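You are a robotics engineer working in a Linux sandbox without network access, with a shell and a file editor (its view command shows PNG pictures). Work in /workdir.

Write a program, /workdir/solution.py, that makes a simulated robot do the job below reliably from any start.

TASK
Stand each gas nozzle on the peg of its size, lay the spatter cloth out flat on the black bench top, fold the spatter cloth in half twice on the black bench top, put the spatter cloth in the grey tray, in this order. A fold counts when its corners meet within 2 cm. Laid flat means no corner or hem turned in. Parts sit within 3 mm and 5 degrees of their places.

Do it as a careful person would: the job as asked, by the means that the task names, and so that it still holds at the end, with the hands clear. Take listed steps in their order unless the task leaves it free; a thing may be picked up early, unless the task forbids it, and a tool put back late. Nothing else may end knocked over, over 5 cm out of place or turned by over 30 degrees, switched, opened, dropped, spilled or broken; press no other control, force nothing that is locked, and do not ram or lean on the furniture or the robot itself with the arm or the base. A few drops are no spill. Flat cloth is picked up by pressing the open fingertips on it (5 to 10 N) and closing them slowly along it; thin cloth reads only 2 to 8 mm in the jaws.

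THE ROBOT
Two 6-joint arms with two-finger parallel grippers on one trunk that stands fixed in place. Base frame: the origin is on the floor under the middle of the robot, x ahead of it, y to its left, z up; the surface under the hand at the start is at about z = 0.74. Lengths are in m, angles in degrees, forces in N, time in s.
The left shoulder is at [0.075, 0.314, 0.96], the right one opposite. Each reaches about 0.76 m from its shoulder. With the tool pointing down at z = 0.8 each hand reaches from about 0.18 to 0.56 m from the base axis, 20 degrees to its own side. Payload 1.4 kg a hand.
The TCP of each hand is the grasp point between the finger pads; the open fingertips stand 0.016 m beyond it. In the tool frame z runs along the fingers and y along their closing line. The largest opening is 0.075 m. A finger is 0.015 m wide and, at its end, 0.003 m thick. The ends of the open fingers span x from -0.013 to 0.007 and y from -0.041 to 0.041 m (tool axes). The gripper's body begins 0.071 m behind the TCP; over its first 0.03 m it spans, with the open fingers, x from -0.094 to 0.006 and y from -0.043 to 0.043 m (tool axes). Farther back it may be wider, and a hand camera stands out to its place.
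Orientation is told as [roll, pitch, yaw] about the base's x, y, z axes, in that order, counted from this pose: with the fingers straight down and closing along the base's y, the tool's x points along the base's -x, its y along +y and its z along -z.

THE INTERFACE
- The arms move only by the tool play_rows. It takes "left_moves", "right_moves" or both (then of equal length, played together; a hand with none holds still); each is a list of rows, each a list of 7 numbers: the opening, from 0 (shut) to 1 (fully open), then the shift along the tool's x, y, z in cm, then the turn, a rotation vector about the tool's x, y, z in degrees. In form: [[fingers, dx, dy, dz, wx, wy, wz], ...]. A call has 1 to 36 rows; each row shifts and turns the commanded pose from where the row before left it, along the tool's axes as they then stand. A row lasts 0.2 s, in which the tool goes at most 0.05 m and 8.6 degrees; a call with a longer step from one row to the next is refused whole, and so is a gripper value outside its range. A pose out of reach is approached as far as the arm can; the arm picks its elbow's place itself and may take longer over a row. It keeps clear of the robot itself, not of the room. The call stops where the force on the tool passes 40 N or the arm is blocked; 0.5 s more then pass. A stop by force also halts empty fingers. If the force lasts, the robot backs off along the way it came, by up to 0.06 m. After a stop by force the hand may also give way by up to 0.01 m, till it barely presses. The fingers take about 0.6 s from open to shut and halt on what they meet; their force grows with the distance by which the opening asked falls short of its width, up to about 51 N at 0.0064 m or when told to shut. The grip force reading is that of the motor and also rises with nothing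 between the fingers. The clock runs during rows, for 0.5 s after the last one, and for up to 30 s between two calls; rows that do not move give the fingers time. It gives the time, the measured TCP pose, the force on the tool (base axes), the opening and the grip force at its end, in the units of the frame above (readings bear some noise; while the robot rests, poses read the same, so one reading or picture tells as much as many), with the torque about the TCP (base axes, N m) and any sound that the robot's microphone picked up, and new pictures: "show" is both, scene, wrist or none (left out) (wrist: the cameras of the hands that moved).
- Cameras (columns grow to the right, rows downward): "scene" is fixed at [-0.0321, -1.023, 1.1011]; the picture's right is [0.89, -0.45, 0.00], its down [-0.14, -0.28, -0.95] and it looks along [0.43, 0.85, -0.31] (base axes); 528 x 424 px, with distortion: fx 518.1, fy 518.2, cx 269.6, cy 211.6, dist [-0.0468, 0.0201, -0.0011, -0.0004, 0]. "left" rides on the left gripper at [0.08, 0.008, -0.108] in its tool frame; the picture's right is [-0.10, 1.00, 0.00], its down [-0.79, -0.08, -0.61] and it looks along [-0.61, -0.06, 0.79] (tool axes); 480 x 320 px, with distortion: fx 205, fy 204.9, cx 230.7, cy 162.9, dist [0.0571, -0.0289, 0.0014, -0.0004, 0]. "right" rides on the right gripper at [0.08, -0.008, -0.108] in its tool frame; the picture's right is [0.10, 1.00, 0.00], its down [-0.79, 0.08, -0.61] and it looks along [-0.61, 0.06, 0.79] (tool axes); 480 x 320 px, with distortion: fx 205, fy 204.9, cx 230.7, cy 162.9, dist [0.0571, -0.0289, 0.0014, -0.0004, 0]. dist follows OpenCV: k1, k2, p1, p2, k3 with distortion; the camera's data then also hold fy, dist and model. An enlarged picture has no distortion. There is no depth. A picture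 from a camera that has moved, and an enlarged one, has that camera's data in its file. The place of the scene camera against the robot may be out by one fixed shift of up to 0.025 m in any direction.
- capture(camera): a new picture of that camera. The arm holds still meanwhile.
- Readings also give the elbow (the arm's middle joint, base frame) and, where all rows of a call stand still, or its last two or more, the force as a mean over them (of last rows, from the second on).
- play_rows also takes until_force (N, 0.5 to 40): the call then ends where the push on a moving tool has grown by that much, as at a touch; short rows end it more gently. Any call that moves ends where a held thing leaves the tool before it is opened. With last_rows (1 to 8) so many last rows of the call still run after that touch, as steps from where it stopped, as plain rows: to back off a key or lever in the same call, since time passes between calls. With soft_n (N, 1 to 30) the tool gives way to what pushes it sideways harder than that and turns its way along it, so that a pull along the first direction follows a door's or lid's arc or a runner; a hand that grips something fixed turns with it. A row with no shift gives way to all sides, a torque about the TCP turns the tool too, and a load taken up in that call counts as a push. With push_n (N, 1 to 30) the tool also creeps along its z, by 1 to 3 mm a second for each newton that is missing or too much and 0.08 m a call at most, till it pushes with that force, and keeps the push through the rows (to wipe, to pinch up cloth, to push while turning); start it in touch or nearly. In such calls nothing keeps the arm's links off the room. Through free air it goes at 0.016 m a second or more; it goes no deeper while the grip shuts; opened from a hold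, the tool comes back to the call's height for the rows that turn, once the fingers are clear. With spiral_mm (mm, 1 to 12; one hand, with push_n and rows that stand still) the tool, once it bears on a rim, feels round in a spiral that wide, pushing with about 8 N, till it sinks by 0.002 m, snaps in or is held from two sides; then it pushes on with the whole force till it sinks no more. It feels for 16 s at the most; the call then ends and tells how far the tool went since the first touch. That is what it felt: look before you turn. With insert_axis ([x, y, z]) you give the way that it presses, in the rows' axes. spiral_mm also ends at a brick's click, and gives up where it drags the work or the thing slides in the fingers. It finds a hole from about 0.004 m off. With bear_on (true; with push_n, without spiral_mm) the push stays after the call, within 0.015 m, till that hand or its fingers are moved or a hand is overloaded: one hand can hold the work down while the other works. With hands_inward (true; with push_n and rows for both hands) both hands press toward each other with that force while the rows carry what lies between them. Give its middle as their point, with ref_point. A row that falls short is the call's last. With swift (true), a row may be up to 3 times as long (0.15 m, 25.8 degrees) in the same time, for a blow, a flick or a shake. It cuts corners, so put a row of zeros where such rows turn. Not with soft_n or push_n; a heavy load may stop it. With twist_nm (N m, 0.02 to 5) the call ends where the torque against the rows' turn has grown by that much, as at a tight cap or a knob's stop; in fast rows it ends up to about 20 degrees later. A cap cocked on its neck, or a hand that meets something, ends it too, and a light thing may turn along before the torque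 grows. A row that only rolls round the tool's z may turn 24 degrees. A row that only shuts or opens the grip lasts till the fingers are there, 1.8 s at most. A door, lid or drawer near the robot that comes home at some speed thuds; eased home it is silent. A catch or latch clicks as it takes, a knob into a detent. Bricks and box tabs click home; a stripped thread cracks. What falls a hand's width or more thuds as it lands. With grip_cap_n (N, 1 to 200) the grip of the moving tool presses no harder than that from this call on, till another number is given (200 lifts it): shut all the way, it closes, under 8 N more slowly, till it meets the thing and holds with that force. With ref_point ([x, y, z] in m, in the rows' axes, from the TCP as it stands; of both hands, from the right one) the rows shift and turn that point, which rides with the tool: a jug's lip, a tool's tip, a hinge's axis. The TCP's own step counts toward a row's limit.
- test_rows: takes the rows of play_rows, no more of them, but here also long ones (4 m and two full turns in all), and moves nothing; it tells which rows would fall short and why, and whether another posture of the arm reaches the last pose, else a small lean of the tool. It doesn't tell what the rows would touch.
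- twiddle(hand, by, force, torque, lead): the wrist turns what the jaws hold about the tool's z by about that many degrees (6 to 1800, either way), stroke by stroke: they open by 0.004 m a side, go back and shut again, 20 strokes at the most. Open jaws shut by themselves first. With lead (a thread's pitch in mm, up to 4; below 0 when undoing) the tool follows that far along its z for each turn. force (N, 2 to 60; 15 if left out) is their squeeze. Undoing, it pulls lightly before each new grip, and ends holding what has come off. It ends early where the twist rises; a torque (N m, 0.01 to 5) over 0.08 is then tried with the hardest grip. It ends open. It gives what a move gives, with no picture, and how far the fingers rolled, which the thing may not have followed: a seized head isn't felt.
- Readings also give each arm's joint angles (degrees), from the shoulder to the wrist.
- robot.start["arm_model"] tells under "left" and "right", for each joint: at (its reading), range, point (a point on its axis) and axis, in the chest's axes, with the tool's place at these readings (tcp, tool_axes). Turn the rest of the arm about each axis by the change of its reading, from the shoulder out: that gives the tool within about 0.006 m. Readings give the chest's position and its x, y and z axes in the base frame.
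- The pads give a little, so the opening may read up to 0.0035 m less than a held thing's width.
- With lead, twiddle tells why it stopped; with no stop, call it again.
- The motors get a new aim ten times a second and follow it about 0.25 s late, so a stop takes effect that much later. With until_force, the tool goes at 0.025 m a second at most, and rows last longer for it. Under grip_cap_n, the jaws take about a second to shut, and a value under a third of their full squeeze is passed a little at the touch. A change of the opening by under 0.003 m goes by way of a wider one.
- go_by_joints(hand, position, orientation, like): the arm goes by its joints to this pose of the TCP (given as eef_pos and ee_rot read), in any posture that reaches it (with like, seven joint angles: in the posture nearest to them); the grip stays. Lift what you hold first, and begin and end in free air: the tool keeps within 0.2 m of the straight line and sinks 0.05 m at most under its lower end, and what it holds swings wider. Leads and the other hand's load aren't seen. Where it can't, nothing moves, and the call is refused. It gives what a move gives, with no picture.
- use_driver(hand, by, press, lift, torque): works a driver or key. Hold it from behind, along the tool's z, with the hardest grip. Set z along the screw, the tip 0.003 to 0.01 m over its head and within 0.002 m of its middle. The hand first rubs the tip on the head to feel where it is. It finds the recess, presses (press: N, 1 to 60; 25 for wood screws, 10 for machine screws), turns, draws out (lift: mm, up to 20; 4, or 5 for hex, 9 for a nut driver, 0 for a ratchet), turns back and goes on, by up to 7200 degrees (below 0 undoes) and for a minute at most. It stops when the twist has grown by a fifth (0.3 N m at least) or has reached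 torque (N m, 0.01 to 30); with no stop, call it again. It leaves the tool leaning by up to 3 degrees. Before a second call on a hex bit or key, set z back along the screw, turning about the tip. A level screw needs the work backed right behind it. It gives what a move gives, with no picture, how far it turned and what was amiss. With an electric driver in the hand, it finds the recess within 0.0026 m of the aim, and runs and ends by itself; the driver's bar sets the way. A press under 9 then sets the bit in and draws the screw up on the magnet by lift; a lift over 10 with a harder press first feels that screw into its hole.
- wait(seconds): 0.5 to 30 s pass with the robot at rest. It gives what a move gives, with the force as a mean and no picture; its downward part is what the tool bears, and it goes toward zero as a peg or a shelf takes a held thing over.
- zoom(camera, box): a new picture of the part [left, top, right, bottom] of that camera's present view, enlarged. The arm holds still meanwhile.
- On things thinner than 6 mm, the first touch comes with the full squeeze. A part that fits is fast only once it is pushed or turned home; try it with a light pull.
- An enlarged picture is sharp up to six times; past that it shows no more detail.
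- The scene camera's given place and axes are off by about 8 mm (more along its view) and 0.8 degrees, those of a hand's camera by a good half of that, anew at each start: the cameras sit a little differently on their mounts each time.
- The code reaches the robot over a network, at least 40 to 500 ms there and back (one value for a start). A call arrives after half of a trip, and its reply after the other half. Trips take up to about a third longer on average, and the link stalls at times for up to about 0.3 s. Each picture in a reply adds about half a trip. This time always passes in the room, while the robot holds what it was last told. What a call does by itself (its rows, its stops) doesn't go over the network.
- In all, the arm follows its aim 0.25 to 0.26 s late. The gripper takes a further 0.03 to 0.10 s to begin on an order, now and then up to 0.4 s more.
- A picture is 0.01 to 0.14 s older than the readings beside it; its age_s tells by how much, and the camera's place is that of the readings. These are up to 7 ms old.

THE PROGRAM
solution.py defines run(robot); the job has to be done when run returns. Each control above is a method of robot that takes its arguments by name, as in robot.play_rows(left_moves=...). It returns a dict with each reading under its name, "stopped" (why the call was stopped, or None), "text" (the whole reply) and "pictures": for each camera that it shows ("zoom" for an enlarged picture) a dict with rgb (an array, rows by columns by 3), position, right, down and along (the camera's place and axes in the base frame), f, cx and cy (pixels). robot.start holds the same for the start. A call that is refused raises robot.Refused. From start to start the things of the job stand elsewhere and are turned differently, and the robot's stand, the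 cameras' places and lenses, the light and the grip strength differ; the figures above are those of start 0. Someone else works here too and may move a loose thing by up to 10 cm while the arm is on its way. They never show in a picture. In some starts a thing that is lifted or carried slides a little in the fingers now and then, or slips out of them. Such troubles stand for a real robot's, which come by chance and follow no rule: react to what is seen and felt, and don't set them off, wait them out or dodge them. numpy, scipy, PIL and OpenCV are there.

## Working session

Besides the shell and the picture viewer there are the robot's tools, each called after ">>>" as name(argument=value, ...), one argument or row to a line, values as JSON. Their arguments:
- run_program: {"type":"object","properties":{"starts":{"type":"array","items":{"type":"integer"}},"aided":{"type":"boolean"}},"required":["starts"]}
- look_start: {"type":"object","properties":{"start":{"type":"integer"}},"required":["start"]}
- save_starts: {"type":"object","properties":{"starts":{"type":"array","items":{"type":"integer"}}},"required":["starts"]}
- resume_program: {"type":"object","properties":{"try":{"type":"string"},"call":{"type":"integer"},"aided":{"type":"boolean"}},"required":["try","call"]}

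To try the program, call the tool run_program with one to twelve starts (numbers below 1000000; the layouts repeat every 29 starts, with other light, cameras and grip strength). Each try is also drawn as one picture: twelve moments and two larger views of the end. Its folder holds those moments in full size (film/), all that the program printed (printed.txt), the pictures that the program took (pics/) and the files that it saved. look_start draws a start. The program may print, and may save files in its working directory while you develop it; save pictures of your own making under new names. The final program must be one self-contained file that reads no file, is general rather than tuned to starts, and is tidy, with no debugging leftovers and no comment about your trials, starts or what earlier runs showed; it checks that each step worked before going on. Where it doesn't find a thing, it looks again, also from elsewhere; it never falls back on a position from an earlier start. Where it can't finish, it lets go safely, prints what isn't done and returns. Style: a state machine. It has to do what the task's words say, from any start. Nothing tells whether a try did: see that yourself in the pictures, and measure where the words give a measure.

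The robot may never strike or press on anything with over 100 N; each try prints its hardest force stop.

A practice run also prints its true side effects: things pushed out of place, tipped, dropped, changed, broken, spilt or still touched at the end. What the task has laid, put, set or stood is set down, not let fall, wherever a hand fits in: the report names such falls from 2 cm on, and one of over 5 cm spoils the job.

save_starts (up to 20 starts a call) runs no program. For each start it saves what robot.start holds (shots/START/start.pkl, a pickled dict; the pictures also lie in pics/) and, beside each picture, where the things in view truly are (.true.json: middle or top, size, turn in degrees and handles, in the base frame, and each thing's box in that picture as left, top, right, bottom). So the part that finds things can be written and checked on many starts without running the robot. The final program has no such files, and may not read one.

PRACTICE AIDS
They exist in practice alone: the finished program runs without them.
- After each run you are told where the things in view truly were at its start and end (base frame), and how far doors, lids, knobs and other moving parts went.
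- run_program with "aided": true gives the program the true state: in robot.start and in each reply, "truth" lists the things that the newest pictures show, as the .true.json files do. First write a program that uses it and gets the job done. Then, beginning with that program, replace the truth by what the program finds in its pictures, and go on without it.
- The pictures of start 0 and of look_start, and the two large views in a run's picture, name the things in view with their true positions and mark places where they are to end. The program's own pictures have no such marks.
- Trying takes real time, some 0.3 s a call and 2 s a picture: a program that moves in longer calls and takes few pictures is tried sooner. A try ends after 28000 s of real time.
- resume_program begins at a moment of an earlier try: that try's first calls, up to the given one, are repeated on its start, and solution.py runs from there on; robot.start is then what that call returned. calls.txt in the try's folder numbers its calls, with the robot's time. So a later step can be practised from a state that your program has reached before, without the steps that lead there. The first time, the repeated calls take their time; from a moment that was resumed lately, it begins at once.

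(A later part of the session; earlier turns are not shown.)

```bash
cd /workdir; wc -l src/*.py dev/ycl.py dev/y15.py dev/y4.py; cat src/70_cloth.py
```

```text
  107 src/10_head.py
  384 src/20_vision.py
  218 src/25_cloth.py
  352 src/30_arm.py
  153 src/40_hands.py
   73 src/50_survey.py
  198 src/60_nozzles.py
  467 src/70_cloth.py
   50 dev/ycl.py
   35 dev/y15.py
   67 dev/y4.py
 2104 total


# ---------------------------------------------------------------- working the cloth

class Pinch:
    """How a corner is taken: the jaws' opening and where they are set against its hems."""

    def __init__(self, opening, along, inward, layers=1):
        self.opening, self.along, self.inward, self.layers = opening, along, inward, layers
        self.top = 0.0015 * layers

    def place(self, corner):
        return corner.inside(self.along, self.inward)

    def goal(self, arm, corner):
        """Both fingertips on the cloth, closing along the first hem."""
        place = self.place(corner)
        return place, arm.tilted(place, wrapped(heading(corner.ways[0]) + 90, 180))

    def find(self, view, guess):
        return guess.on_outline(cloth_edges(view, BENCH + self.top), 0.05)

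    def holds(self, arm):
        return arm.width > 0.0009


class FlapPinch(Pinch):
    """For a corner that lies on top of other cloth."""

    def find(self, view, guess):
        return guess.on_cloth(view)


class EdgePinch:
    """One fingertip stands on the layers; the other pushes their edge toward it from the bench."""

    def __init__(self, opening, bite, rise, least):
        self.opening, self.bite, self.rise, self.least = opening, bite, rise, least
        self.top = max(0.002, rise / 2)

    def goal(self, edge, R):
        inward = edge.ways[1]
        slope = self.rise / self.opening * np.sign(R[:2, 1] @ inward)
        return edge.inside(0, self.bite - self.opening / 2), turn(rolling_axis(R) * slope) @ R

    def holds(self, arm):
        return arm.width > self.least


class ClothWork:
    """Lays the cloth flat, folds it and puts it in the tray."""

    HEM = Pinch(0.045, 0.033, 0.013)
    FLAP = FlapPinch(0.045, 0.031, 0.011, layers=2)
    END = EdgePinch(0.055, 0.044, 0.0025, 0.0009)
    CREASE = EdgePinch(0.052, 0.035, 0.005, 0.005)

    def __init__(self, left, right, room):
        self.left, self.right, self.room = left, right, room
        self.arms = (left, right)
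        self.hands = Hands(left, right)
        self.near = max(0.225, room.strip.point(-PLATE[0] / 2)[0] - 0.007)
        self.middle = room.strip.p[1] - 0.275

    # ---- looking

    def look(self, arm, around=None, margin=0.0):
        view = arm.look(around, margin)
        view.hide(self.room.strip.space())
        return view

    def find_tray(self):
        for x, y, yaw in ((0.08, -0.28, -80), (0.0, -0.42, 0), (0.1, -0.1, -80), (0.15, -0.5, -20)):
            view = self.right.look_from([self.near + x, self.middle + y, 1.01], yaw, 0.0)
            self.room.add(view)
            tray = Tray(view)
            if tray.found:
                self.room.tray = tray
                return
        raise Trouble('the tray is not to be seen')

    def overview(self):
        """The cloth's outline as the left camera sees it."""
        self.right.park()
        views = []
        for x, y, yaw in ((0.03, 0.0, 0), (0.12, 0.1, -25), (0.1, -0.08, 20), (0.05, 0.25, -60)):
            self.left.look_from([self.near + x, max(self.middle, -0.06) + y, 0.99], yaw, 0.0)
            views.append(self.look(self.left))
            self.room.add(views[-1])
            outline = Outline(views)
            if outline.found and outline.whole:
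                break
        if not outline.found:
            raise Trouble('the cloth is not to be seen')
        return outline

    def find_corner(self, arm, guess, pinch):
        """The corner as seen from where the hand is, else from the sides."""
        for yaw in (None, -70 * arm.side, 0, 70 * arm.side):
            if yaw is None and not clear_of_stand(arm.camera(), guess.p - [0.02, 0]):
                continue
            if yaw is not None:
                place = [max(guess.p[0], 0.27), guess.p[1] + 0.02 * np.sign(yaw)]
                arm.travel(*arm.stretched(place, 0.11, pointing(yaw)), height=0.86)
            corner = pinch.find(self.look(arm, [at(guess.p, BENCH)], 0.09), guess)
            if corner is not None:
                return corner
        raise Trouble('a corner of the cloth is not where it was')

    # ---- taking hold

    def take(self, corners, pinch):
        """Pinches the cloth at a corner for each arm named; gives the corners as they lay."""
        corners = dict(corners)
        todo = list(corners)
        for attempt in range(3):
            hands = Hands(*todo)
            hands.hover([pinch.goal(arm, corners[arm]) for arm in todo], 0.075, pinch.opening)
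            for arm in todo:
                corners[arm] = self.find_corner(arm, corners[arm], pinch)
            hands.pinch([pinch.goal(arm, corners[arm]) for arm in todo], pinch.opening,
                        8.0 + attempt, pinch.top)
            todo = [arm for arm in todo if not pinch.holds(arm)]
            if not todo:
                return corners
            Hands(*todo).let_go(pinch.opening, 0.04)
        raise Trouble('the fingers get no hold on the cloth')

    def carry(self, hands, legs, step=0.025):
        hands.go(legs, 0.0, step)
        if min(arm.width for arm in hands.arms) < 0.0004:
            raise Trouble('the cloth has slipped out')

    def abreast(self, places, height, axes):
        """Poses with the fingertips over two places, both tilted forward as far as reach asks."""
        for tilt in range(0, 91, 5):
            forward = turn([0, -np.radians(tilt), 0])
            poses = [tips_at(place, height, forward @ R) for place, R in zip(places, axes)]
            if all(arm.reaches(*pose) for arm, pose in zip(self.arms, poses)):
                return poses
        raise Trouble('the hands do not reach far enough')

    # ---- laying flat

    def choose_place(self):
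        """Picks the place for the flat cloth that leaves the most room round it."""
        clearance = self.room.clearances()

        def worth(y):
            sides = round_trip(rectangle((self.near + SHORT / 2 - 0.015, y), 0, SHORT - 0.03, LONG))
            return min(clearance(sides).min(), 0.04) - 0.05 * abs(y)

        self.middle = max(self.room.strip.p[1] - np.arange(0.24, 0.34, 0.004), key=worth)

    def take_turned_hem(self, outline):
        """Takes the free corner and the flap that the other end of its long hem forms."""
        found = outline.long_hem()
        if found is None:
            raise Trouble('the cloth shows no corner')
        free, flap = found
        flap = Corner(flap.p, flap.ways[::-1])
        first, second = self.arms if flap.p[1] > free.p[1] else self.arms[::-1]
        self.take({first: flap}, self.FLAP)
        place, R = first.tips(), first.pose()[1]
        aside = first.stretched(free.inside(0.32, 0.08), 0.12, pointing(heading(rolling_axis(R)) / 2))
        self.carry(Hands(first), [[tips_at(place, 0.045, R)], [aside]], 0.02)
        self.take({second: free}, self.HEM)
        Hands(second).rise(0.06, 0.0)
        return 0.362, [0.035 * (arm is first) for arm in self.arms]

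    def take_near_hem(self, outline):
        self.take(zip(self.arms, outline.corners()), self.HEM)
        return min(0.372, length(self.left.tips() - self.right.tips()) + 0.005), [0.0, 0.0]

    # ahead of the near hem's place, height, narrowing of the span
    LIFT = [(0.12, 0.2, 0.0), (0.22, 0.34, 0.0), (0.35, 0.34, 0.0), (0.35, 0.31, 0.0)]
    DRAPE = [(0.26, 0.265, 0.0), (0.17, 0.2, 0.0), (0.09, 0.115, 0.0), (-0.005, 0.035, 0.0)]
    LAND = [(0.013, 0.009, 0.02)]
    PACE = 0.02

    def drape(self, span, leads):
        """Lifts the cloth by its near hem till it hangs, and lays it down toward the robot.

        The hands land moving inward, so that the corners beyond the fingers trail outward.
        """
        for path, step in ((self.LIFT, 0.03), (self.DRAPE, self.PACE), (self.LAND, 0.01)):
            self.carry(self.hands, [
                self.abreast([(self.near + x + lead * (height < 0.2), self.middle + arm.side * (span - less) / 2)
                              for arm, lead in zip(self.arms, leads)], height, [pointing(0)] * 2)
                for x, height, less in path], step)
        self.hands.let_go(0.045, 0.07)

    def smooth(self):
        """Presses on both near corners and draws them apart, which undoes the pinches' ridges."""
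        corners = []
        for arm in self.arms:
            guess = Corner(arm.tips()[:2] + [-0.02, 0.025 * arm.side],
                           [np.array([0.0, -arm.side]), np.array([1.0, 0.0])])
            corners.append(self.find_corner(arm, guess, self.HEM))
        starts = [corner.inside(0.013, 0.016) for corner in corners]
        pull = np.clip((LONG - length(corners[0].p - corners[1].p)) / 2, 0, 0.04) + 0.01
        way = unit(starts[0] - starts[1])
        self.hands.slide([[(start + share * (way * pull * arm.side - [0.012, 0]), pointing(0))
                           for arm, start in zip(self.arms, starts)] for share in (0, 0.5, 1)],
                         0.0015, 3.0)

    def lay_flat(self, outline):
        self.choose_place()
        open_out = outline.area > 0.75 * LONG * SHORT
        self.drape(*(self.take_near_hem if open_out else self.take_turned_hem)(outline))

    @staticmethod
    def sides(corners):
        """The lengths of the near, right, far and left side."""
        return np.array([length(corners[k].p - corners[k - 3].p) for k in range(4)])

    def is_flat(self, outline):
        corners = outline.corners()
        return (np.all(self.sides(corners) > np.array([LONG, SHORT] * 2) - 0.014)
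                and max(corner.blunt for corner in corners) < 0.009)

    # ---- the first fold

    RIDGE = 0.045  # the jaws' opening for a pinch in the middle of a side
    LEAD = 0.005
    LAYING = [(0.12, 0.99), (0.32, 0.88), (0.56, 0.65), (0.8, 0.28), (1.0, 0.0)]

    @staticmethod
    def middle_of(first, second, side):
        """The middle of the edge between two corners; the cloth lies on this side of it."""
        way = unit(second.p - first.p)
        return Corner((first.p + second.p) / 2, [way, across(way) * side])

    @staticmethod
    def onto_edge(edge, edges):
        along, inward = ((edges - edge.p) @ np.array(edge.ways).T).T
        inward = inward[(np.abs(along) < 0.015) & (np.abs(inward) < 0.05)]
        if len(inward) == 0:
            raise Trouble('an edge of the cloth is not where it was')
        return Corner(edge.inside(0, np.median(inward)), edge.ways)

    def measure_sides(self, corners):
        """The two corners and the middle of each hand's side, as that hand sees them."""
        sides = {self.left: (corners[0], corners[3]), self.right: (corners[1], corners[2])}
        middles = [self.middle_of(*ends, -arm.side) for arm, ends in sides.items()]
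        self.hands.hover([(edge.inside(0, 0.02), arm.tilted(edge.p, heading(edge.ways[1])))
                          for arm, edge in zip(self.arms, middles)], 0.078, self.RIDGE)
        for k, (arm, ends) in enumerate(sides.items()):
            edges = cloth_edges(self.look(arm), BENCH + 0.0015)
            sides[arm] = [end.on_outline(edges, 0.05, (0.012, 0.07)) or end for end in ends]
            middles[k] = self.onto_edge(self.middle_of(*sides[arm], -arm.side), edges)
        return sides, middles

    def imbalance(self, arm, ends):
        """How much longer the near half of the held side is than the far half, or None."""
        edges, tips = cloth_edges(self.look(arm), BENCH + 0.0015), arm.tips()[:2]
        guesses = [Corner(end.p + unit(tips - end.p) * self.RIDGE * 0.7, end.ways) for end in ends]
        near, far = (guess.on_outline(edges, 0.05, (0.008, 0.05)) for guess in guesses)
        if near is None or far is None:
            return None
        return length(near.p - tips) - length(far.p - tips)

    def take_middles(self, corners):
        """Pinches up a ridge at the middle of each short side; gives the places."""
        sides, middles = self.measure_sides(corners)
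        places = [edge.inside(self.LEAD, 0.02) for edge in middles]
        goals = [(place, arm.tilted(place, heading(edge.ways[1])))
                 for arm, place, edge in zip(self.arms, places, middles)]
        self.hands.hover(goals, 0.06, self.RIDGE)
        self.hands.pinch(goals, self.RIDGE, 8.0, 0.0015)
        self.carry(self.hands, [[tips_at(place, 0.04, R) for place, R in goals]], 0.015)
        self.note = [self.imbalance(arm, sides[arm]) for arm in self.arms]
        return places

    def fold_first(self, corners):
        """Lifts the cloth by the middles of its short sides and lays it down toward the robot.

        The hands come down along an arc, so that both halves trail behind the crease.
        """
        places = self.take_middles(corners)
        end = np.array([max(0.28, self.near), self.middle])
        span = length(self.left.tips()[:2] - self.right.tips()[:2]) + 0.004
        hang = (SHORT - self.RIDGE) / 2 + 0.002
        axes = [pointing(heading(places[1] - places[0]) + half) for half in (0, 180)]
        self.carry(self.hands, [self.abreast(places, height, axes) for height in (0.07, hang + 0.03)], 0.02)

        def leg(share, height):
            tilt = turn([0, -np.radians(25 * share), 0])
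            return self.abreast([end + [(hang + 0.09) * (1 - share), arm.side * span / 2]
                                 for arm in self.arms], height,
                                [tilt @ pointing(-90 * arm.side) for arm in self.arms])

        self.carry(self.hands, [leg(0.0, hang + 0.03)], 0.02)
        self.carry(self.hands, [leg(share, 0.012 + (hang - 0.012) * rise)
                                for share, rise in self.LAYING], 0.015)
        self.hands.let_go(0.025)

    # ---- turning on the bench

    def slide_round(self, start, ends, size, fingers, top):
        """Slides the folded cloth from a (middle, yaw) to the best of the (cost, middle, yaw)."""
        clearance = self.room.clearances()

        def room(middle, yaw):
            sides = round_trip(rectangle(middle, yaw, *size))
            return min(clearance(sides).min(), sides[:, 0].min() - self.near + 0.035, 0.02)

        _, *end = max(ends, key=lambda option: room(*option[1:]) - option[0])
        offsets = np.mgrid[-4:5, -4:9].reshape(2, -1).T * 0.01
        legs = []
        for share in np.linspace(0, 1, 7):
            middle, yaw = (first + (last - first) * share for first, last in zip(start, end))
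            if 0 < share < 1:
                middle = middle + max(offsets, key=lambda o: room(middle + o, yaw) - 0.3 * length(o))
            goals = [fingers(arm, middle, yaw, share) for arm in self.arms]
            legs.append([(place, arm.stretched(place, 0.0, R)[1])
                         for arm, (place, R) in zip(self.arms, goals)])
        self.hands.slide(legs, top)
        return end

    def turn_lengthways(self, corners):
        """Turns the once folded cloth till its long side points ahead."""
        def fingers(arm, middle, yaw, share):
            place = middle - direction(yaw) * 0.125 * arm.side
            return place, arm.leaning(at(place, 0), pointing(yaw + 45 - 45 * arm.side), 20 * share)

        start = (np.mean([corner.p for corner in corners], axis=0),
                 heading(corners[1].p + corners[2].p - corners[0].p - corners[3].p))
        ends = [(1e-4 * abs(yaw + 10) + 0.05 * abs(y),
                 np.array([self.near + np.sin(np.radians(-yaw)) * SHORT / 4 + direction(yaw)[0] * LONG / 2, y]), yaw)
                for y in self.middle + np.arange(-0.2, 0.15, 0.01) for yaw in range(-35, 1, 5)]
        return self.slide_round(start, ends, (LONG, SHORT / 2), fingers, 0.003)

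    def turn_to_tray(self, corners):
        """Turns the twice folded cloth till its last crease faces the tray."""
        def fingers(arm, middle, yaw, share):
            apart = turn(at(across(direction(yaw)), 0) * np.radians(8) * arm.side)
            return middle + direction(yaw) * 0.075 * arm.side, apart @ pointing(yaw - 50)

        tray = self.room.tray
        start = (np.mean([corner.p for corner in corners], axis=0),
                 heading(corners[2].p + corners[3].p - corners[0].p - corners[1].p))
        ends = [(4e-4 * abs(off) + 0.1 * (far - 0.3) + 0.1 * abs(aside),
                 tray.p + direction(tray.yaw + 90 + off) * far + [aside, 0], tray.yaw + 90 + off)
                for off in range(-20, 21, 5) for far in (0.3, 0.32) for aside in (-0.03, 0, 0.03)]
        return self.slide_round(start, ends, (LONG / 2, SHORT / 2), fingers, 0.005)

    # ---- the second fold

    INSET = (0.018, 0.02)  # of the fingers from the hems and from the crease
    DRAW = 0.9
    OVER = np.array([0.0, 0.0])
    COMB = (0.008, 0.014, 0.1)

    def facing(self, places, height, way):
        """Poses of both hands that face each other and close along the way."""
        return [tips_at(place, height, pointing(heading(way) - 90 * arm.side, 28))
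                for arm, place in zip(self.arms, places)]

    def take_end(self, corners, way):
        """Pinches both layers at the near end; gives the corners as they lay."""
        ends, pinch = corners[:2], self.END
        axes = [R for _, R in self.facing([end.p for end in ends], 0.0, way)]

        def goals():
            return [pinch.goal(Corner(end.p - across(way) * arm.side * inset, [across(way), way]), R)
                    for arm, end, inset, R in zip(self.arms, ends, self.INSET, axes)]

        self.hands.hover(goals(), 0.06, pinch.opening)
        for k, arm in enumerate(self.arms):
            edges = cloth_edges(self.look(arm, [at(ends[k].p, BENCH)], 0.07))
            ends[k] = ends[k].on_outline(edges)
            if ends[k] is None:
                raise Trouble('the near end of the cloth is not where it was')
        self.hands.pinch(goals(), pinch.opening, 9.0, pinch.top, [way * self.DRAW] * 2, pinch.rise)
        return ends

    def find_far_end(self, guesses, within):
        """The far corners, each as its own hand sees it, else as the other hand does."""
        edges = [cloth_edges(self.look(arm)) for arm in self.arms]
        return [guess.on_outline(edges[k], within, (0.01, 0.06))
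                or guess.on_outline(edges[1 - k], within, (0.01, 0.06))
                for k, guess in enumerate(guesses)]

    def fold_second(self, corners):
        """Carries the near end over onto the far end, which the lift first draws into reach."""
        way = unit(corners[0].ways[1] + corners[1].ways[1])
        ends = self.take_end(corners, way)
        tips = np.array([arm.tips()[:2] for arm in self.arms])
        holds = (tips - ends[0].p) @ np.array([way, across(way)]).T * [-1, 1] + self.OVER
        holds[1, 0] = (ends[1].p - tips[1]) @ way + self.OVER[0]
        self.carry(self.hands, [self.facing(tips, 0.05, way)], 0.015)
        self.carry(self.hands, [self.facing(tips + way * ahead, height, way)
                                for ahead, height in ((0.0, 0.26), (0.02, 0.18), (0.07, 0.15))], 0.02)
        far = [Corner(place + way * 0.21 + across(way) * arm.side * 0.025,
                      [-across(way) * arm.side, -way]) for arm, place in zip(self.arms, tips)]
        radius = LONG / 2 + holds[:, 0].mean()
        for within, angles in ((0.08, (30, 47, 62)), (0.03, (76, 90))):
            far = self.find_far_end(far, within)
            if None in far:
                raise Trouble('the far end of the cloth is not to be seen')
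            way = -across(unit(far[0].p - far[1].p))
            goals = far[0].p + holds @ np.array([way, across(way)])
            self.carry(self.hands, [
                self.facing(goals - way * radius * (1 - np.sin(angle)),
                            0.02 + (radius - 0.025) * np.cos(angle), way)
                for angle in np.radians(angles)], 0.017)
        self.comb_out(goals, way)
        return far[0].p - way * LONG / 4 - across(way) * SHORT / 4, heading(way)

    def comb_out(self, places, way):
        """Lets the end go. The right hand holds the cloth down while the left jaws draw it flat."""
        left, right = Hands(self.left), Hands(self.right)
        gap, height, far = self.COMB
        self.hands.follow([self.facing(places, height, way)], 0.0, 0.01)
        right.play(right.grips([0.1, 0.2, 0.3, 0.3]))
        right.go([self.facing(places + way * ahead, up, way)[1:]
                  for ahead, up in ((0.02, 0.025), (0.04, 0.06), (0.04, 0.11))], 0.3, 0.012)
        pin, R = places[0] - way * 0.12 - across(way) * 0.01, pointing(heading(way) + 90, 30)
        right.go([[tips_at(pin - across(way) * aside, up, R)]
                  for aside, up in ((0.1, 0.11), (0.0, 0.07))], 0.0, 0.025)
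        right.set_down([(pin, R)], 0.005, 7.0)
        grip = gap / FULL_OPENING
        left.play(left.grips([grip] * 3))
        for share in (0.3, 0.6, 1.0):
            left.follow([self.facing(places + way * far * share, height, way)[:1]], grip, 0.006)
        left.rise(0.09, grip)
        right.lift_off(7.0)

    # ---- into the tray

    def packet(self, place):
        """The folded cloth's outline as the right camera sees it."""
        self.left.park()
        self.right.look_from(at(place - [0.05, 0.03], 0.95), 0, 0.0)
        outline = Outline([self.look(self.right)], BENCH + 0.005)
        if not outline.found:
            raise Trouble('the cloth is not to be seen')
        return outline

    def put_in_tray(self, corners, side=0):
        """Draws the folded cloth by the middle of its last crease low over the tray's rim."""
        arm, tray, pinch = self.right, self.room.tray, self.CREASE
        hands, edge = Hands(arm), self.middle_of(corners[side], corners[side + 1], 1)
        if self.room.clearances()([edge.inside(0, -0.02)])[0] < 0.015:
            raise Trouble('the folded cloth lies too near the tray')
        for attempt in range(3):
            R = arm.tilted(edge.p, heading(edge.ways[0]))
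            hands.hover([pinch.goal(edge, R)], 0.075, pinch.opening)
            view = self.look(arm, [at(edge.p, BENCH)], 0.07)
            edge = self.onto_edge(edge, cloth_edges(view, BENCH + 0.008))
            hands.pinch([pinch.goal(edge, R)], pinch.opening, 8.0 + attempt, pinch.top,
                        [edge.ways[1] * self.DRAW], pinch.rise)
            if pinch.holds(arm):
                break
            hands.let_go(pinch.opening, 0.04)
        else:
            raise Trouble('the fingers get no hold on the folded cloth')
        start, end = arm.tips()[:2], tray.p + tray.way * (0.075 - 0.015 * side)
        yaws = heading(edge.ways[0]), tray.yaw
        legs = [[arm.stretched(start + (end - start) * share, height,
                               pointing(np.interp(share, (0, 1), yaws)))]
                for share, height in ((0.0, 0.03), (0.05, 0.07), (0.2, 0.08), (0.8, 0.08), (1.0, 0.05),
                                      (1.0, 0.022))]
        self.carry(hands, legs[:5], 0.02)
        self.carry(hands, legs[5:], 0.015)
        hands.let_go(0.03, 0.14)
```

```bash
cd /workdir; cat src/10_head.py src/30_arm.py src/40_hands.py
```

```text
"""Stand the gas nozzles on their pegs, lay the spatter cloth flat, fold it twice
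and put it in the grey tray.

Everything is found with the hand cameras. The bolted peg strip serves as the
target that tells how far each hand really lies from its readings. The job is a
state machine (class Job); each state checks its result and names the next one.
"""
import copy

import cv2
import numpy as np
from scipy.ndimage import map_coordinates
from scipy.spatial.transform import Rotation

BENCH = 0.74
STAND = (0.165, 0.85)  # the front edge of the robot's own table: x, z
UP = np.array([0.0, 0.0, 1.0])
FULL_OPENING = 0.075
TIP = 0.016  # how far the fingertips stand beyond the TCP

PLATE = np.array([0.351, 0.0727, 0.011])  # length, width, thickness of the peg strip
PEG_HEIGHT = 0.015
SIZES = (10, 13, 16, 19, 22, 25)
PEG_X = {size: (i - 2.5) * 0.053 - 0.0028 for i, size in enumerate(SIZES)}

LONG, SHORT = 0.44, 0.35  # the sides of the cloth
TRAY_SIDE, TRAY_HEIGHT = 0.28, 0.035


class Trouble(Exception):
    """A step did not work; the state machine decides what to try next."""


# ---------------------------------------------------------------- geometry

def turn(vector):
    return cv2.Rodrigues(np.asarray(vector, float))[0]


def turn_vector(matrix):
    return Rotation.from_matrix(matrix).as_rotvec()


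def from_angles(roll, pitch, yaw):
    matrix = Rotation.from_euler('xyz', [roll, pitch, yaw], degrees=True).as_matrix()
    return matrix @ np.diag([-1.0, 1.0, -1.0])


def pointing(yaw, tilt=0.0):
    """Tool axes with a level closing line and the fingers tilted forward."""
    return from_angles(0.0, -tilt, yaw)


def length(vector):
    return float(np.linalg.norm(vector))


def unit(vector):
    return np.asarray(vector, float) / (length(vector) + 1e-12)


def at(point, z):
    return np.array([point[0], point[1], z], float)


def heading(vector):
    return float(np.degrees(np.arctan2(vector[1], vector[0])))


def direction(degrees):
    return np.array([np.cos(np.radians(degrees)), np.sin(np.radians(degrees))])


def across(vector):
    return np.array([-vector[1], vector[0]])


def wrapped(degrees, period=360.0):
    return (degrees + period / 2) % period - period / 2


def ring(radius, z, x=0.0, count=32):
    angles = np.linspace(0, 2 * np.pi, count, endpoint=False)
    return np.c_[x + radius * np.cos(angles), radius * np.sin(angles), np.full(count, z)]


def rectangle(middle, yaw, along, wide):
    """Its corners, anticlockwise from the left one at the back end."""
    ahead, left = direction(yaw) * along / 2, across(direction(yaw)) * wide / 2
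    return np.asarray(middle[:2]) + np.array([left - ahead, -left - ahead, ahead - left, ahead + left])


def round_trip(corners, count=30):
    """Points all along the sides of a polygon."""
    return np.linspace(corners, np.roll(corners, -1, axis=0), count, endpoint=False).reshape(-1, 2)


def mirrored(point, origin, way):
    offset = point - origin
    return origin + 2 * (offset @ way) * way - offset


def lever(offset):
    """Maps a small shift and turn about a point to one about a point at this offset."""
    matrix = np.eye(6)
    matrix[:3, 3:] = np.cross(np.eye(3), offset).T
    return matrix


# ---------------------------------------------------------------- arms

class Chain:
    """The kinematics of one arm."""

    def __init__(self, model, chest):
        self.moving = [k for k, axis in enumerate(model['axis']) if length(axis) > 0.5]
        self.rest = np.radians(model['at'])[self.moving]
        self.low, self.high = np.radians(model['range'])[self.moving].T
        self.points = np.array(model['point'])[self.moving] + chest
        self.axes = np.array([unit(model['axis'][k]) for k in self.moving])
        self.tcp = np.array(model['tcp']) + chest
        self.tool = Rotation.from_matrix(np.array(model['tool_axes']).T).as_matrix()
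        self.shoulder = self.points[0]

    def forward(self, joints):
        R, t, axes, points = np.eye(3), np.zeros(3), [], []
        for axis, point, angle in zip(self.axes, self.points, joints - self.rest):
            axes.append(R @ axis)
            points.append(R @ point + t)
            step = turn(axis * angle)
            R, t = R @ step, t + R @ (point - step @ point)
        p = R @ self.tcp + t
        return p, R @ self.tool, np.vstack([np.cross(axes, p - np.array(points)).T, np.array(axes).T])

    def solve(self, p, R):
        """Joint angles for this pose and whether they reach it."""
        azimuth = heading(p - self.shoulder)
        swing = np.radians([azimuth, azimuth - heading(np.cross(R[:, 1], UP))])
        joints = np.radians([0.0, 30.0, 90.0, 50.0, 90.0, 0.0])
        joints[0] = swing[0] * self.axes[0, 2]
        joints[5] = swing[1] * self.axes[0, 2]
        previous = np.inf
        for count in range(25):
            now, axes, jacobian = self.forward(joints)
            error = np.r_[p - now, 0.2 * cv2.Rodrigues(R @ axes.T)[0].ravel()]
            if length(error) < 5e-4 or (count > 5 and length(error) > 0.97 * previous):
                break
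            previous = length(error)
            jacobian[3:] *= 0.2
            step = np.linalg.solve(jacobian.T @ jacobian + 2e-5 * np.eye(6), jacobian.T @ error)
            joints = np.clip(joints + step * min(1.0, 0.5 / np.abs(step).max()), self.low, self.high)
        return joints, length(error) < 5e-4


def tips_at(place, height, R):
    """The TCP pose that puts the fingertips this high over a place on the bench."""
    return at(place, BENCH + height) - R[:, 2] * TIP, R


def clear_of_stand(eye, place):
    """Whether the robot's stand leaves the view of this place on the bench free."""
    share = (STAND[1] - BENCH) / max(eye[2] - BENCH, 0.01)
    return place[0] + (eye[0] - place[0]) * share > STAND[0]


def rolling_axis(R):
    """The level axis about which a turn raises one fingertip against the other."""
    return unit(np.cross(R[:, 1], UP))


def row_count(shift, swing, step):
    return int(max(1, np.ceil(length(shift) / step), np.ceil(np.degrees(length(swing)) / 7.5)))


class Arm:
    """One arm with its camera. Poses are the true ones, as far as they are known."""

    SIGMA = np.r_[[0.02] * 6, [0.004] * 3, [0.025] * 3, [0.001] * 3, [0.012] * 3]
    STIFFNESS = np.array([80.0, 80.0, 80.0, 10.0, 10.0, 10.0])  # of the joints, N m per radian

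    def __init__(self, link, name):
        start = link.robot.start
        self.link, self.name = link, name
        self.side = 1 if name == 'left' else -1
        self.chain = Chain(link.model[name], np.array(start['chest position']))
        self.grip = min(1.0, self.width / FULL_OPENING)
        self.offsets = np.zeros(len(self.SIGMA))  # of the joints, in base axes, in tool axes
        self.shift = np.zeros(3)  # of the fingers against the camera
        self.roll = 0.0  # at which both fingertips last bore alike
        p, R = self.reading()
        self.lens = View(link.picture(name))
        self.mount_p, self.mount_R = R.T @ (self.lens.p - p), R.T @ self.lens.R

    def value(self, key):
        return self.link.reading[f'{self.name}_{key}']

    @property
    def width(self):
        return self.value('gripper_width')

    def reading(self):
        return np.array(self.value('eef_pos')), from_angles(*self.value('ee_rot'))

    def joints(self):
        return np.radians(self.value('joint angles'))[self.chain.moving]

    def error_basis(self, joints):
        _, R, jacobian = self.chain.forward(joints)
        return np.hstack([jacobian, np.eye(6), np.kron(np.eye(2), R)])

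    def pose(self):
        p, R = self.reading()
        error = self.error_basis(self.joints()) @ self.offsets
        return p + error[:3], turn(error[3:]) @ R

    def as_read(self, p, R):
        error = self.error_basis(self.chain.solve(p, R)[0]) @ self.offsets
        return p - error[:3], turn(-error[3:]) @ R

    def reaches(self, p, R):
        """Whether the pose lies in reach with some room to every limit."""
        chain = self.chain
        joints, solved = chain.solve(np.asarray(p, float), R)
        if solved:
            joints, solved = chain.solve(*self.as_read(p, R))
        room = np.minimum(joints - chain.low, chain.high - joints).min()
        return solved and room > np.radians(4) and joints[2] > np.radians(36)

    def tips(self):
        p, R = self.pose()
        return p + R[:, 2] * TIP

    def camera(self):
        p, R = self.pose()
        return p + R @ (self.mount_p - self.shift)

    def yielding(self, force):
        """The change of the command that makes the tool press down where it stands."""
        jacobian = self.chain.forward(self.joints())[2]
        return -force * (jacobian / self.STIFFNESS) @ jacobian[2]

    def tip_moment(self):
        """The torque that tells which fingertip bears more."""
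        R = self.pose()[1]
        moment = np.array(self.value('moment')) - np.cross(R[:, 2] * TIP, self.value('ft_force'))
        return float(moment @ rolling_axis(R))

    def rows(self, path, step=0.04, counts=None):
        """Rows through the poses (p, R, grip) of a path; counts fixes the rows of each leg."""
        rows, (p, R) = [], self.reading()
        for leg, (goal_p, goal_R, grip) in enumerate(path):
            goal_p, goal_R = self.as_read(np.asarray(goal_p, float), goal_R)
            swing = turn_vector(R.T @ goal_R)
            number = counts[leg] if counts else row_count(goal_p - p, swing, step)
            for k in range(number):
                shift = (R @ turn(swing * k / number)).T @ (goal_p - p) * 100 / number
                rows.append([grip, *shift, *np.degrees(swing / number)])
            p, R = goal_p, goal_R
        return rows

    def play(self, rows, **options):
        return self.link.play({self: rows}, **options)

    def move(self, p, R=None, grip=None, step=0.04, within=0.012, tries=3):
        """Goes straight to a pose, and on until it is there; tells whether it got there."""
        R = self.pose()[1] if R is None else R
        grip = self.grip if grip is None else grip
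        for _ in range(tries):
            self.play(self.rows([(p, R, grip)], step))
            now_p, now_R = self.pose()
            if length(now_p - p) < within and length(turn_vector(now_R.T @ R)) < 0.02 + 3 * within:
                return True
        return False

    def travel(self, p, R, grip=None, height=0.87):
        """Goes to a pose in free air, by way of a safe height."""
        grip = self.grip if grip is None else grip
        now_p, now_R = self.pose()
        path = []
        if now_p[2] < height - 0.015:
            path.append((at(now_p, height), now_R, self.grip))
        if now_p[0] < 0.27 and abs(now_p[1]) < 0.3 and length((p - now_p)[:2]) > 0.1:
            path.append(([0.29, now_p[1], max(height, now_p[2])], now_R, self.grip))
        start_yaw, end_yaw = (heading(np.cross(axes[:, 1], UP)) for axes in (now_R, R))
        if abs(start_yaw - end_yaw) > 120:
            middle = at((now_p + p) / 2, max(height, (now_p[2] + p[2]) / 2))
            path.append((middle, pointing((start_yaw + end_yaw) / 2, 10), grip))
        if p[2] < height - 0.015:
            path.append((at(p, height), R, grip))
        self.play(self.rows(path + [(p, R, grip)], 0.045))
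        return length(self.pose()[0] - p) < 0.012 or self.move(p, R, grip, tries=2)

    def set_grip(self, opening, **options):
        return self.play([[opening / FULL_OPENING, 0, 0, 0, 0, 0, 0]], **options)

    def park(self):
        place = at(self.chain.shoulder + [0.17, 0.15 * self.side, 0], 0.96)
        if length(self.pose()[0] - place) > 0.03:
            self.travel(place, pointing(25 * self.side), 1.0, height=0.9)

    def leaning(self, p, R, lean):
        """The axes R leant away from the shoulder, which lengthens the reach."""
        outward = unit(at(p - self.chain.shoulder, 0))
        return turn(np.cross(outward, UP) * np.radians(lean)) @ R

    def eased(self, p, R):
        """The pose leant about its fingertips as little as the reach asks."""
        tips = p + R[:, 2] * TIP
        for lean in range(0, 61, 3):
            axes = self.leaning(tips, R, lean)
            if self.reaches(tips - axes[:, 2] * TIP, axes):
                return tips - axes[:, 2] * TIP, axes
        return p, R

    def viewpoint(self, target, distance, yaw, lowest=0.86):
        """A pose in reach from which the camera sees the target above the fingers."""
        sight = self.mount_p + self.mount_R @ unit([0.0, -0.42, 1.0]) * distance
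        options = [(lean, off) for lean in (0, 8, 16, 24, 32, 40, 48, -10)
                   for off in (0, 15, -15, 30, -30, 50, -50)]
        for lean, off in sorted(options, key=lambda o: abs(o[0]) + 0.6 * abs(o[1])):
            R = self.leaning(target, pointing(yaw + off), lean)
            p = target - R @ sight
            p = at(p, max(p[2], lowest))
            if self.reaches(p, R):
                return p, R
        return None

    def look_at(self, target, distance, yaw):
        pose = self.viewpoint(target, distance, yaw)
        if pose is None:
            return None
        self.travel(*pose, grip=1.0)
        return self.look()

    def tilt_for(self, place, height, yaw, least=0):
        """The least forward tilt with which the fingertips reach this high over the place."""
        for tilt in range(least, 81, 5):
            if self.reaches(*tips_at(place, height, pointing(yaw, tilt))):
                return tilt
        raise Trouble(f'the {self.name} hand does not reach the cloth')

    def tilted(self, place, yaw, least=0):
        """The least tilted axes with a level closing line for work at a place on the bench."""
        return pointing(yaw, max(self.tilt_for(place, height, yaw, least) for height in (0.0, 0.08)))

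    def stretched(self, place, height, R):
        """The pose with the fingertips over the place, leant as far as the reach asks."""
        for lean in range(0, 81, 4):
            pose = tips_at(place, height, self.leaning(at(place, 0), R, lean))
            if self.reaches(*pose):
                return pose
        raise Trouble(f'the {self.name} hand does not reach far enough')

    def look_from(self, p, yaw, grip=1.0):
        self.travel(*self.stretched(p, p[2] - BENCH - TIP, pointing(yaw)), grip=grip)
        return self.look()

    def look(self, around=None, margin=0.0):
        """A picture, enlarged to the given points if there are any."""
        box = None
        if around is not None:
            lens = copy.copy(self.lens)
            lens.p, lens.R = self.camera(), self.pose()[1] @ self.mount_R
            pixels = np.clip(lens.pixels(around), 0, lens.size)
            pad = 2 * margin * lens.f / max(0.08, lens.local(around)[:, 2].mean())
            size = lens.size * np.clip(((np.ptp(pixels, axis=0) + pad) / lens.size).max(), 0.2, 0.9)
            corner = np.clip((pixels.min(0) + pixels.max(0) - size) / 2, 0, lens.size - size)
            box = [int(value) for value in (*corner, *(corner + size))]
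        view = View(self.link.picture(self.name, box))
        view.read_R = view.R @ self.mount_R.T
        view.read_p = view.p - view.read_R @ self.mount_p
        view.arm, view.basis, view.opening = self, self.error_basis(self.joints()), self.width
        return self.placed(view)

    def placed(self, view):
        """The view with its camera where it is now believed to have been."""
        error = view.basis @ self.offsets
        view.tool_p, view.tool_R = view.read_p + error[:3], turn(error[3:]) @ view.read_R
        view.p = view.tool_p + view.tool_R @ (self.mount_p - self.shift)
        view.R = view.tool_R @ self.mount_R
        view.hidden = np.zeros_like(view.hidden)
        for body in gripper_bodies(view.opening):
            view.hide(body @ view.tool_R.T + view.tool_p)
        return view

    def find_fingers(self, views):
        """Measures how the camera sits on its mount from views with the fingers open."""
        light = np.mean([view.light for view in views], axis=0)
        shift, share = finger_shift(views[0], light, self.mount_R.T, -self.mount_R.T @ self.mount_p,
                                    views[0].opening)
        if share > 0.6:
            self.shift = shift
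        return share > 0.6


class Link:
    """The calls to the robot and its latest readings."""

    def __init__(self, robot):
        self.robot, self.reading = robot, robot.start
        self.model = robot.start['arm_model']

    def picture(self, camera, box=None):
        if box is None:
            return self.robot.capture(camera=camera)['pictures'][camera]
        return self.robot.zoom(camera=camera, box=box)['pictures']['zoom']

    def play(self, moves, **options):
        """Plays the rows of one or both arms; tells why they were stopped, if they were."""
        for first in range(0, len(next(iter(moves.values()))), 36):
            part = {arm: [[float(value) for value in row] for row in rows[first:first + 36]]
                    for arm, rows in moves.items()}
            self.reading = self.robot.play_rows(
                **{f'{arm.name}_moves': rows for arm, rows in part.items()}, **options)
            for arm, rows in part.items():
                arm.grip = rows[-1][0]
            if self.reading['stopped']:
                return self.reading['stopped']
        return None

    def wait(self, seconds):
        self.reading = self.robot.wait(seconds=seconds)


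class Calibration:
    """Estimates the strip's place and both arms' offsets from all views of the strip."""

    LOOSENESS = np.diag(np.r_[[0.0012] * 3, [0.004] * 3] ** 2)

    def __init__(self, arms, strip):
        self.arms, self.first, self.strip = arms, strip, strip
        self.equations = []

    def add(self, view, fit):
        self.add_all([(view, fit)])

    def add_all(self, sightings):
        """Takes in fits of the strip to views that their arms have just placed."""
        self.equations += [self.equation(view, fit) for view, fit in sightings]
        sigma = np.r_[Arm.SIGMA, Arm.SIGMA, 0.05, 0.05, 0.2]
        matrix = np.diag(sigma ** -2) + sum(a.T @ w @ a for a, w, _ in self.equations)
        state = np.linalg.solve(matrix, sum(a.T @ w @ b for a, w, b in self.equations))
        for arm, offsets in zip(self.arms, state[:-3].reshape(2, -1)):
            arm.offsets = offsets
        self.strip = Strip(*(self.first.pose + state[-3:]))

    def equation(self, view, fit):
        arm, count = view.arm, len(Arm.SIGMA)
        to_tool = lever(view.tool_p - view.p)
        from_tool = np.linalg.inv(to_tool)
        information = from_tool.T @ fit.information @ from_tool
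        information = np.linalg.solve(np.eye(6) + information @ self.LOOSENESS, information)
        sliding = lever(view.tool_p - self.strip.p)[:, [0, 1, 5]]
        row = np.zeros((6, 2 * count + 3))
        row[:, count * self.arms.index(arm):][:, :count] = view.basis
        row[:, -3:] = -sliding
        seen = (to_tool @ fit.x + view.basis @ arm.offsets
                - sliding @ (self.strip.pose - self.first.pose))
        return row, information, seen


# ---------------------------------------------------------------- handling cloth

STILL = [0.0] * 6


class Hands:
    """One or two arms that move in step."""

    def __init__(self, *arms):
        self.arms, self.link = arms, arms[0].link

    def follow(self, legs, grip, step=0.03, **options):
        """Goes through legs of one pose for each arm."""
        counts, last = [], [arm.pose() for arm in self.arms]
        legs = [[arm.eased(np.asarray(p, float), R) for arm, (p, R) in zip(self.arms, leg)] for leg in legs]
        for leg in legs:
            counts.append(max(row_count(np.subtract(p, p0), turn_vector(R0.T @ R), step)
                              for (p0, R0), (p, R) in zip(last, leg)))
            last = leg
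        return self.link.play({arm: arm.rows([(*leg[k], grip) for leg in legs], counts=counts)
                               for k, arm in enumerate(self.arms)}, **options)

    def go(self, legs, grip, step=0.03):
        """Like follow, but makes sure that the hands get there."""
        for _ in range(3):
            stopped = self.follow(legs, grip, step)
            if stopped:
                raise Trouble(f'a move was stopped: {stopped}')
            gaps = [length(arm.pose()[0] - p) for arm, (p, _) in zip(self.arms, legs[-1])]
            if max(gaps) < 0.025:
                return
            legs = legs[-1:]
        raise Trouble('the hands do not get to their places')

    def hover(self, goals, height, opening):
        """Brings the fingertips over (place, axes), by way of a safe height."""
        ends = [tips_at(place, height, R) for place, R in goals]
        poses, legs = [arm.pose() for arm in self.arms], []
        if max(length((p - end)[:2]) for (p, _), (end, _) in zip(poses, ends)) > 0.06:
            legs.append([(at(p, max(p[2], 0.86)), R) for p, R in poses])
            legs.append([([max(end[0], 0.3), end[1] + 0.02 * arm.side, 0.87], R)
                         for arm, (end, R) in zip(self.arms, ends)])
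        self.go(legs + [ends], opening / FULL_OPENING, 0.045)

    def nudge(self, changes, grip, count):
        """Rows that shift and turn each arm's command by a small change (base axes)."""
        moves = {}
        for arm, change in zip(self.arms, changes):
            R = arm.reading()[1]
            moves[arm] = [[grip, *(R.T @ change[:3] * 100 / count),
                           *np.degrees(R.T @ change[3:] / count)]] * count
        return moves

    def play(self, *parts):
        return self.link.play({arm: sum((part[arm] for part in parts), []) for arm in self.arms})

    def grips(self, values):
        return {arm: [[value, *STILL] for value in values] for arm in self.arms}

    def press(self, goals, opening, force, top):
        """Sets the open fingertips down at (place, axes) so that both bear alike."""
        grip = opening / FULL_OPENING
        slopes = [R[2, 1] for _, R in goals]
        goals = [(place, turn(rolling_axis(R) * arm.roll) @ R)
                 for arm, (place, R) in zip(self.arms, goals)]
        for height, step in ((0.04, 0.03), (0.012, 0.015), (0.012, 0.015)):
            self.follow([[tips_at(place, top + height, R) for place, R in goals]], grip, step)
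        gaps = [np.r_[tips_at(place, top, R)[0] - arm.pose()[0], turn_vector(R @ arm.pose()[1].T)]
                for arm, (place, R) in zip(self.arms, goals)]
        presses = [arm.yielding(force) for arm in self.arms]
        self.play(self.nudge(gaps, grip, 4), self.nudge(presses, grip, 6), self.grips([grip] * 2))
        rolls = [0.0] * len(self.arms)
        for _ in range(7):
            changes = []
            for k, arm in enumerate(self.arms):
                lack, lean = force - arm.value('ft_force')[2], arm.tip_moment()
                uneven = abs(lean) > 0.25 * force * opening and lack < force / 2
                if uneven and rolls[k] is not None:
                    turned = rolls[k] * lean < 0
                    roll = -rolls[k] / 2 if turned else rolls[k] or np.sign(lean) * 0.011
                    rolls[k] = roll if abs(roll) > 0.004 else None
                else:
                    roll = 0.0
                changes.append(arm.yielding(np.clip(lack, -6, 6) * (abs(lack) > 2))
                               + np.r_[0, 0, 0, rolling_axis(arm.pose()[1]) * roll])
            if not np.any(changes):
                break
            self.play(self.nudge(changes, grip, 2), self.grips([grip]))
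        for arm, slope in zip(self.arms, slopes):
            arm.roll = float(np.clip(arm.pose()[1][2, 1] - slope, -0.035, 0.035))
        return presses

    def closing(self, arm, count, draw, rise):
        """Rows that shut the jaws; with a draw, that fingertip stands still and higher by the rise."""
        R, width = arm.reading()[1], arm.width
        widths = np.linspace(width, 0, count + 1)
        rolls = np.diff(np.minimum(rise / np.maximum(widths, 0.001), 0.18)) * np.sign(R[:2, 1] @ draw)
        rows = []
        for grip, roll in zip(widths[1:] / FULL_OPENING, rolls):
            swing = rolling_axis(R) * roll
            shift = at(draw, 0) * width / 2 / count - np.cross(swing, R[:, 2] * TIP)
            rows.append([min(grip, 1.0), *(R.T @ shift * 100), *np.degrees(R.T @ swing)])
            R = turn(swing) @ R
        return rows

    def pinch(self, goals, opening, force=8.0, top=0.002, draws=None, rise=0.0):
        """Presses the open fingertips on the cloth and shuts them slowly along it."""
        presses = self.press(goals, opening, force, top)
        draws = draws or [np.zeros(2)] * len(self.arms)
        for _ in range(3):
            count = int(max(arm.width for arm in self.arms) / 0.0045) + 1
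            closing = {arm: self.closing(arm, count, draw, rise) for arm, draw in zip(self.arms, draws)}
            if not self.play(closing, self.grips([0.0] * 2)):
                break
            again = self.nudge(presses, 0.0, 4)
            self.play({arm: [[arm.width / FULL_OPENING, *row[1:]] for row in rows]
                       for arm, rows in again.items()})
        self.play(self.nudge([-press for press in presses], 0.0, 3))

    def let_go(self, opening=0.04, rise=0.08):
        grip = opening / FULL_OPENING
        self.play(self.grips([grip * share for share in (0.25, 0.5, 0.75, 1, 1)]))
        self.rise(rise, grip)

    def rise(self, height, grip):
        self.follow([[(p + UP * height, R) for p, R in (arm.pose() for arm in self.arms)]], grip, 0.02)

    def set_down(self, goals, top, force):
        """Brings the shut fingertips down on the cloth at (place, axes) to bear with this force."""
        for _ in range(2):
            self.follow([[tips_at(place, top + 0.012, R) for place, R in goals]], 0.0, 0.015)
        changes = [np.r_[0, 0, BENCH + top - arm.tips()[2], 0, 0, 0] + arm.yielding(force)
                   for arm in self.arms]
        self.play(self.nudge(changes, 0.0, 5), self.grips([0.0] * 2))

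    def lift_off(self, force, height=0.09):
        self.play(self.nudge([np.r_[0, 0, 0.006, 0, 0, 0] - arm.yielding(force)
                              for arm in self.arms], 0.0, 3))
        self.rise(height, 0.0)

    def slide(self, legs, top, force=4.0):
        """Presses the shut fingertips on the cloth and takes it through legs of (place, axes)."""
        self.hover(legs[0], 0.06, 0.0)
        self.set_down(legs[0], top, force)
        for leg in legs[1:]:
            lacks = [np.clip(force - arm.value('ft_force')[2], -4, 3) for arm in self.arms]
            goals = [tips_at(place, arm.tips()[2] - BENCH, R) for arm, (place, R) in zip(self.arms, leg)]
            extra = [arm.yielding(0.7 * lack) for arm, lack in zip(self.arms, lacks)]
            self.follow([[(p + more[:3], turn(more[3:]) @ R)
                          for (p, R), more in zip(goals, extra)]], 0.0, 0.012)
        self.lift_off(force)
```

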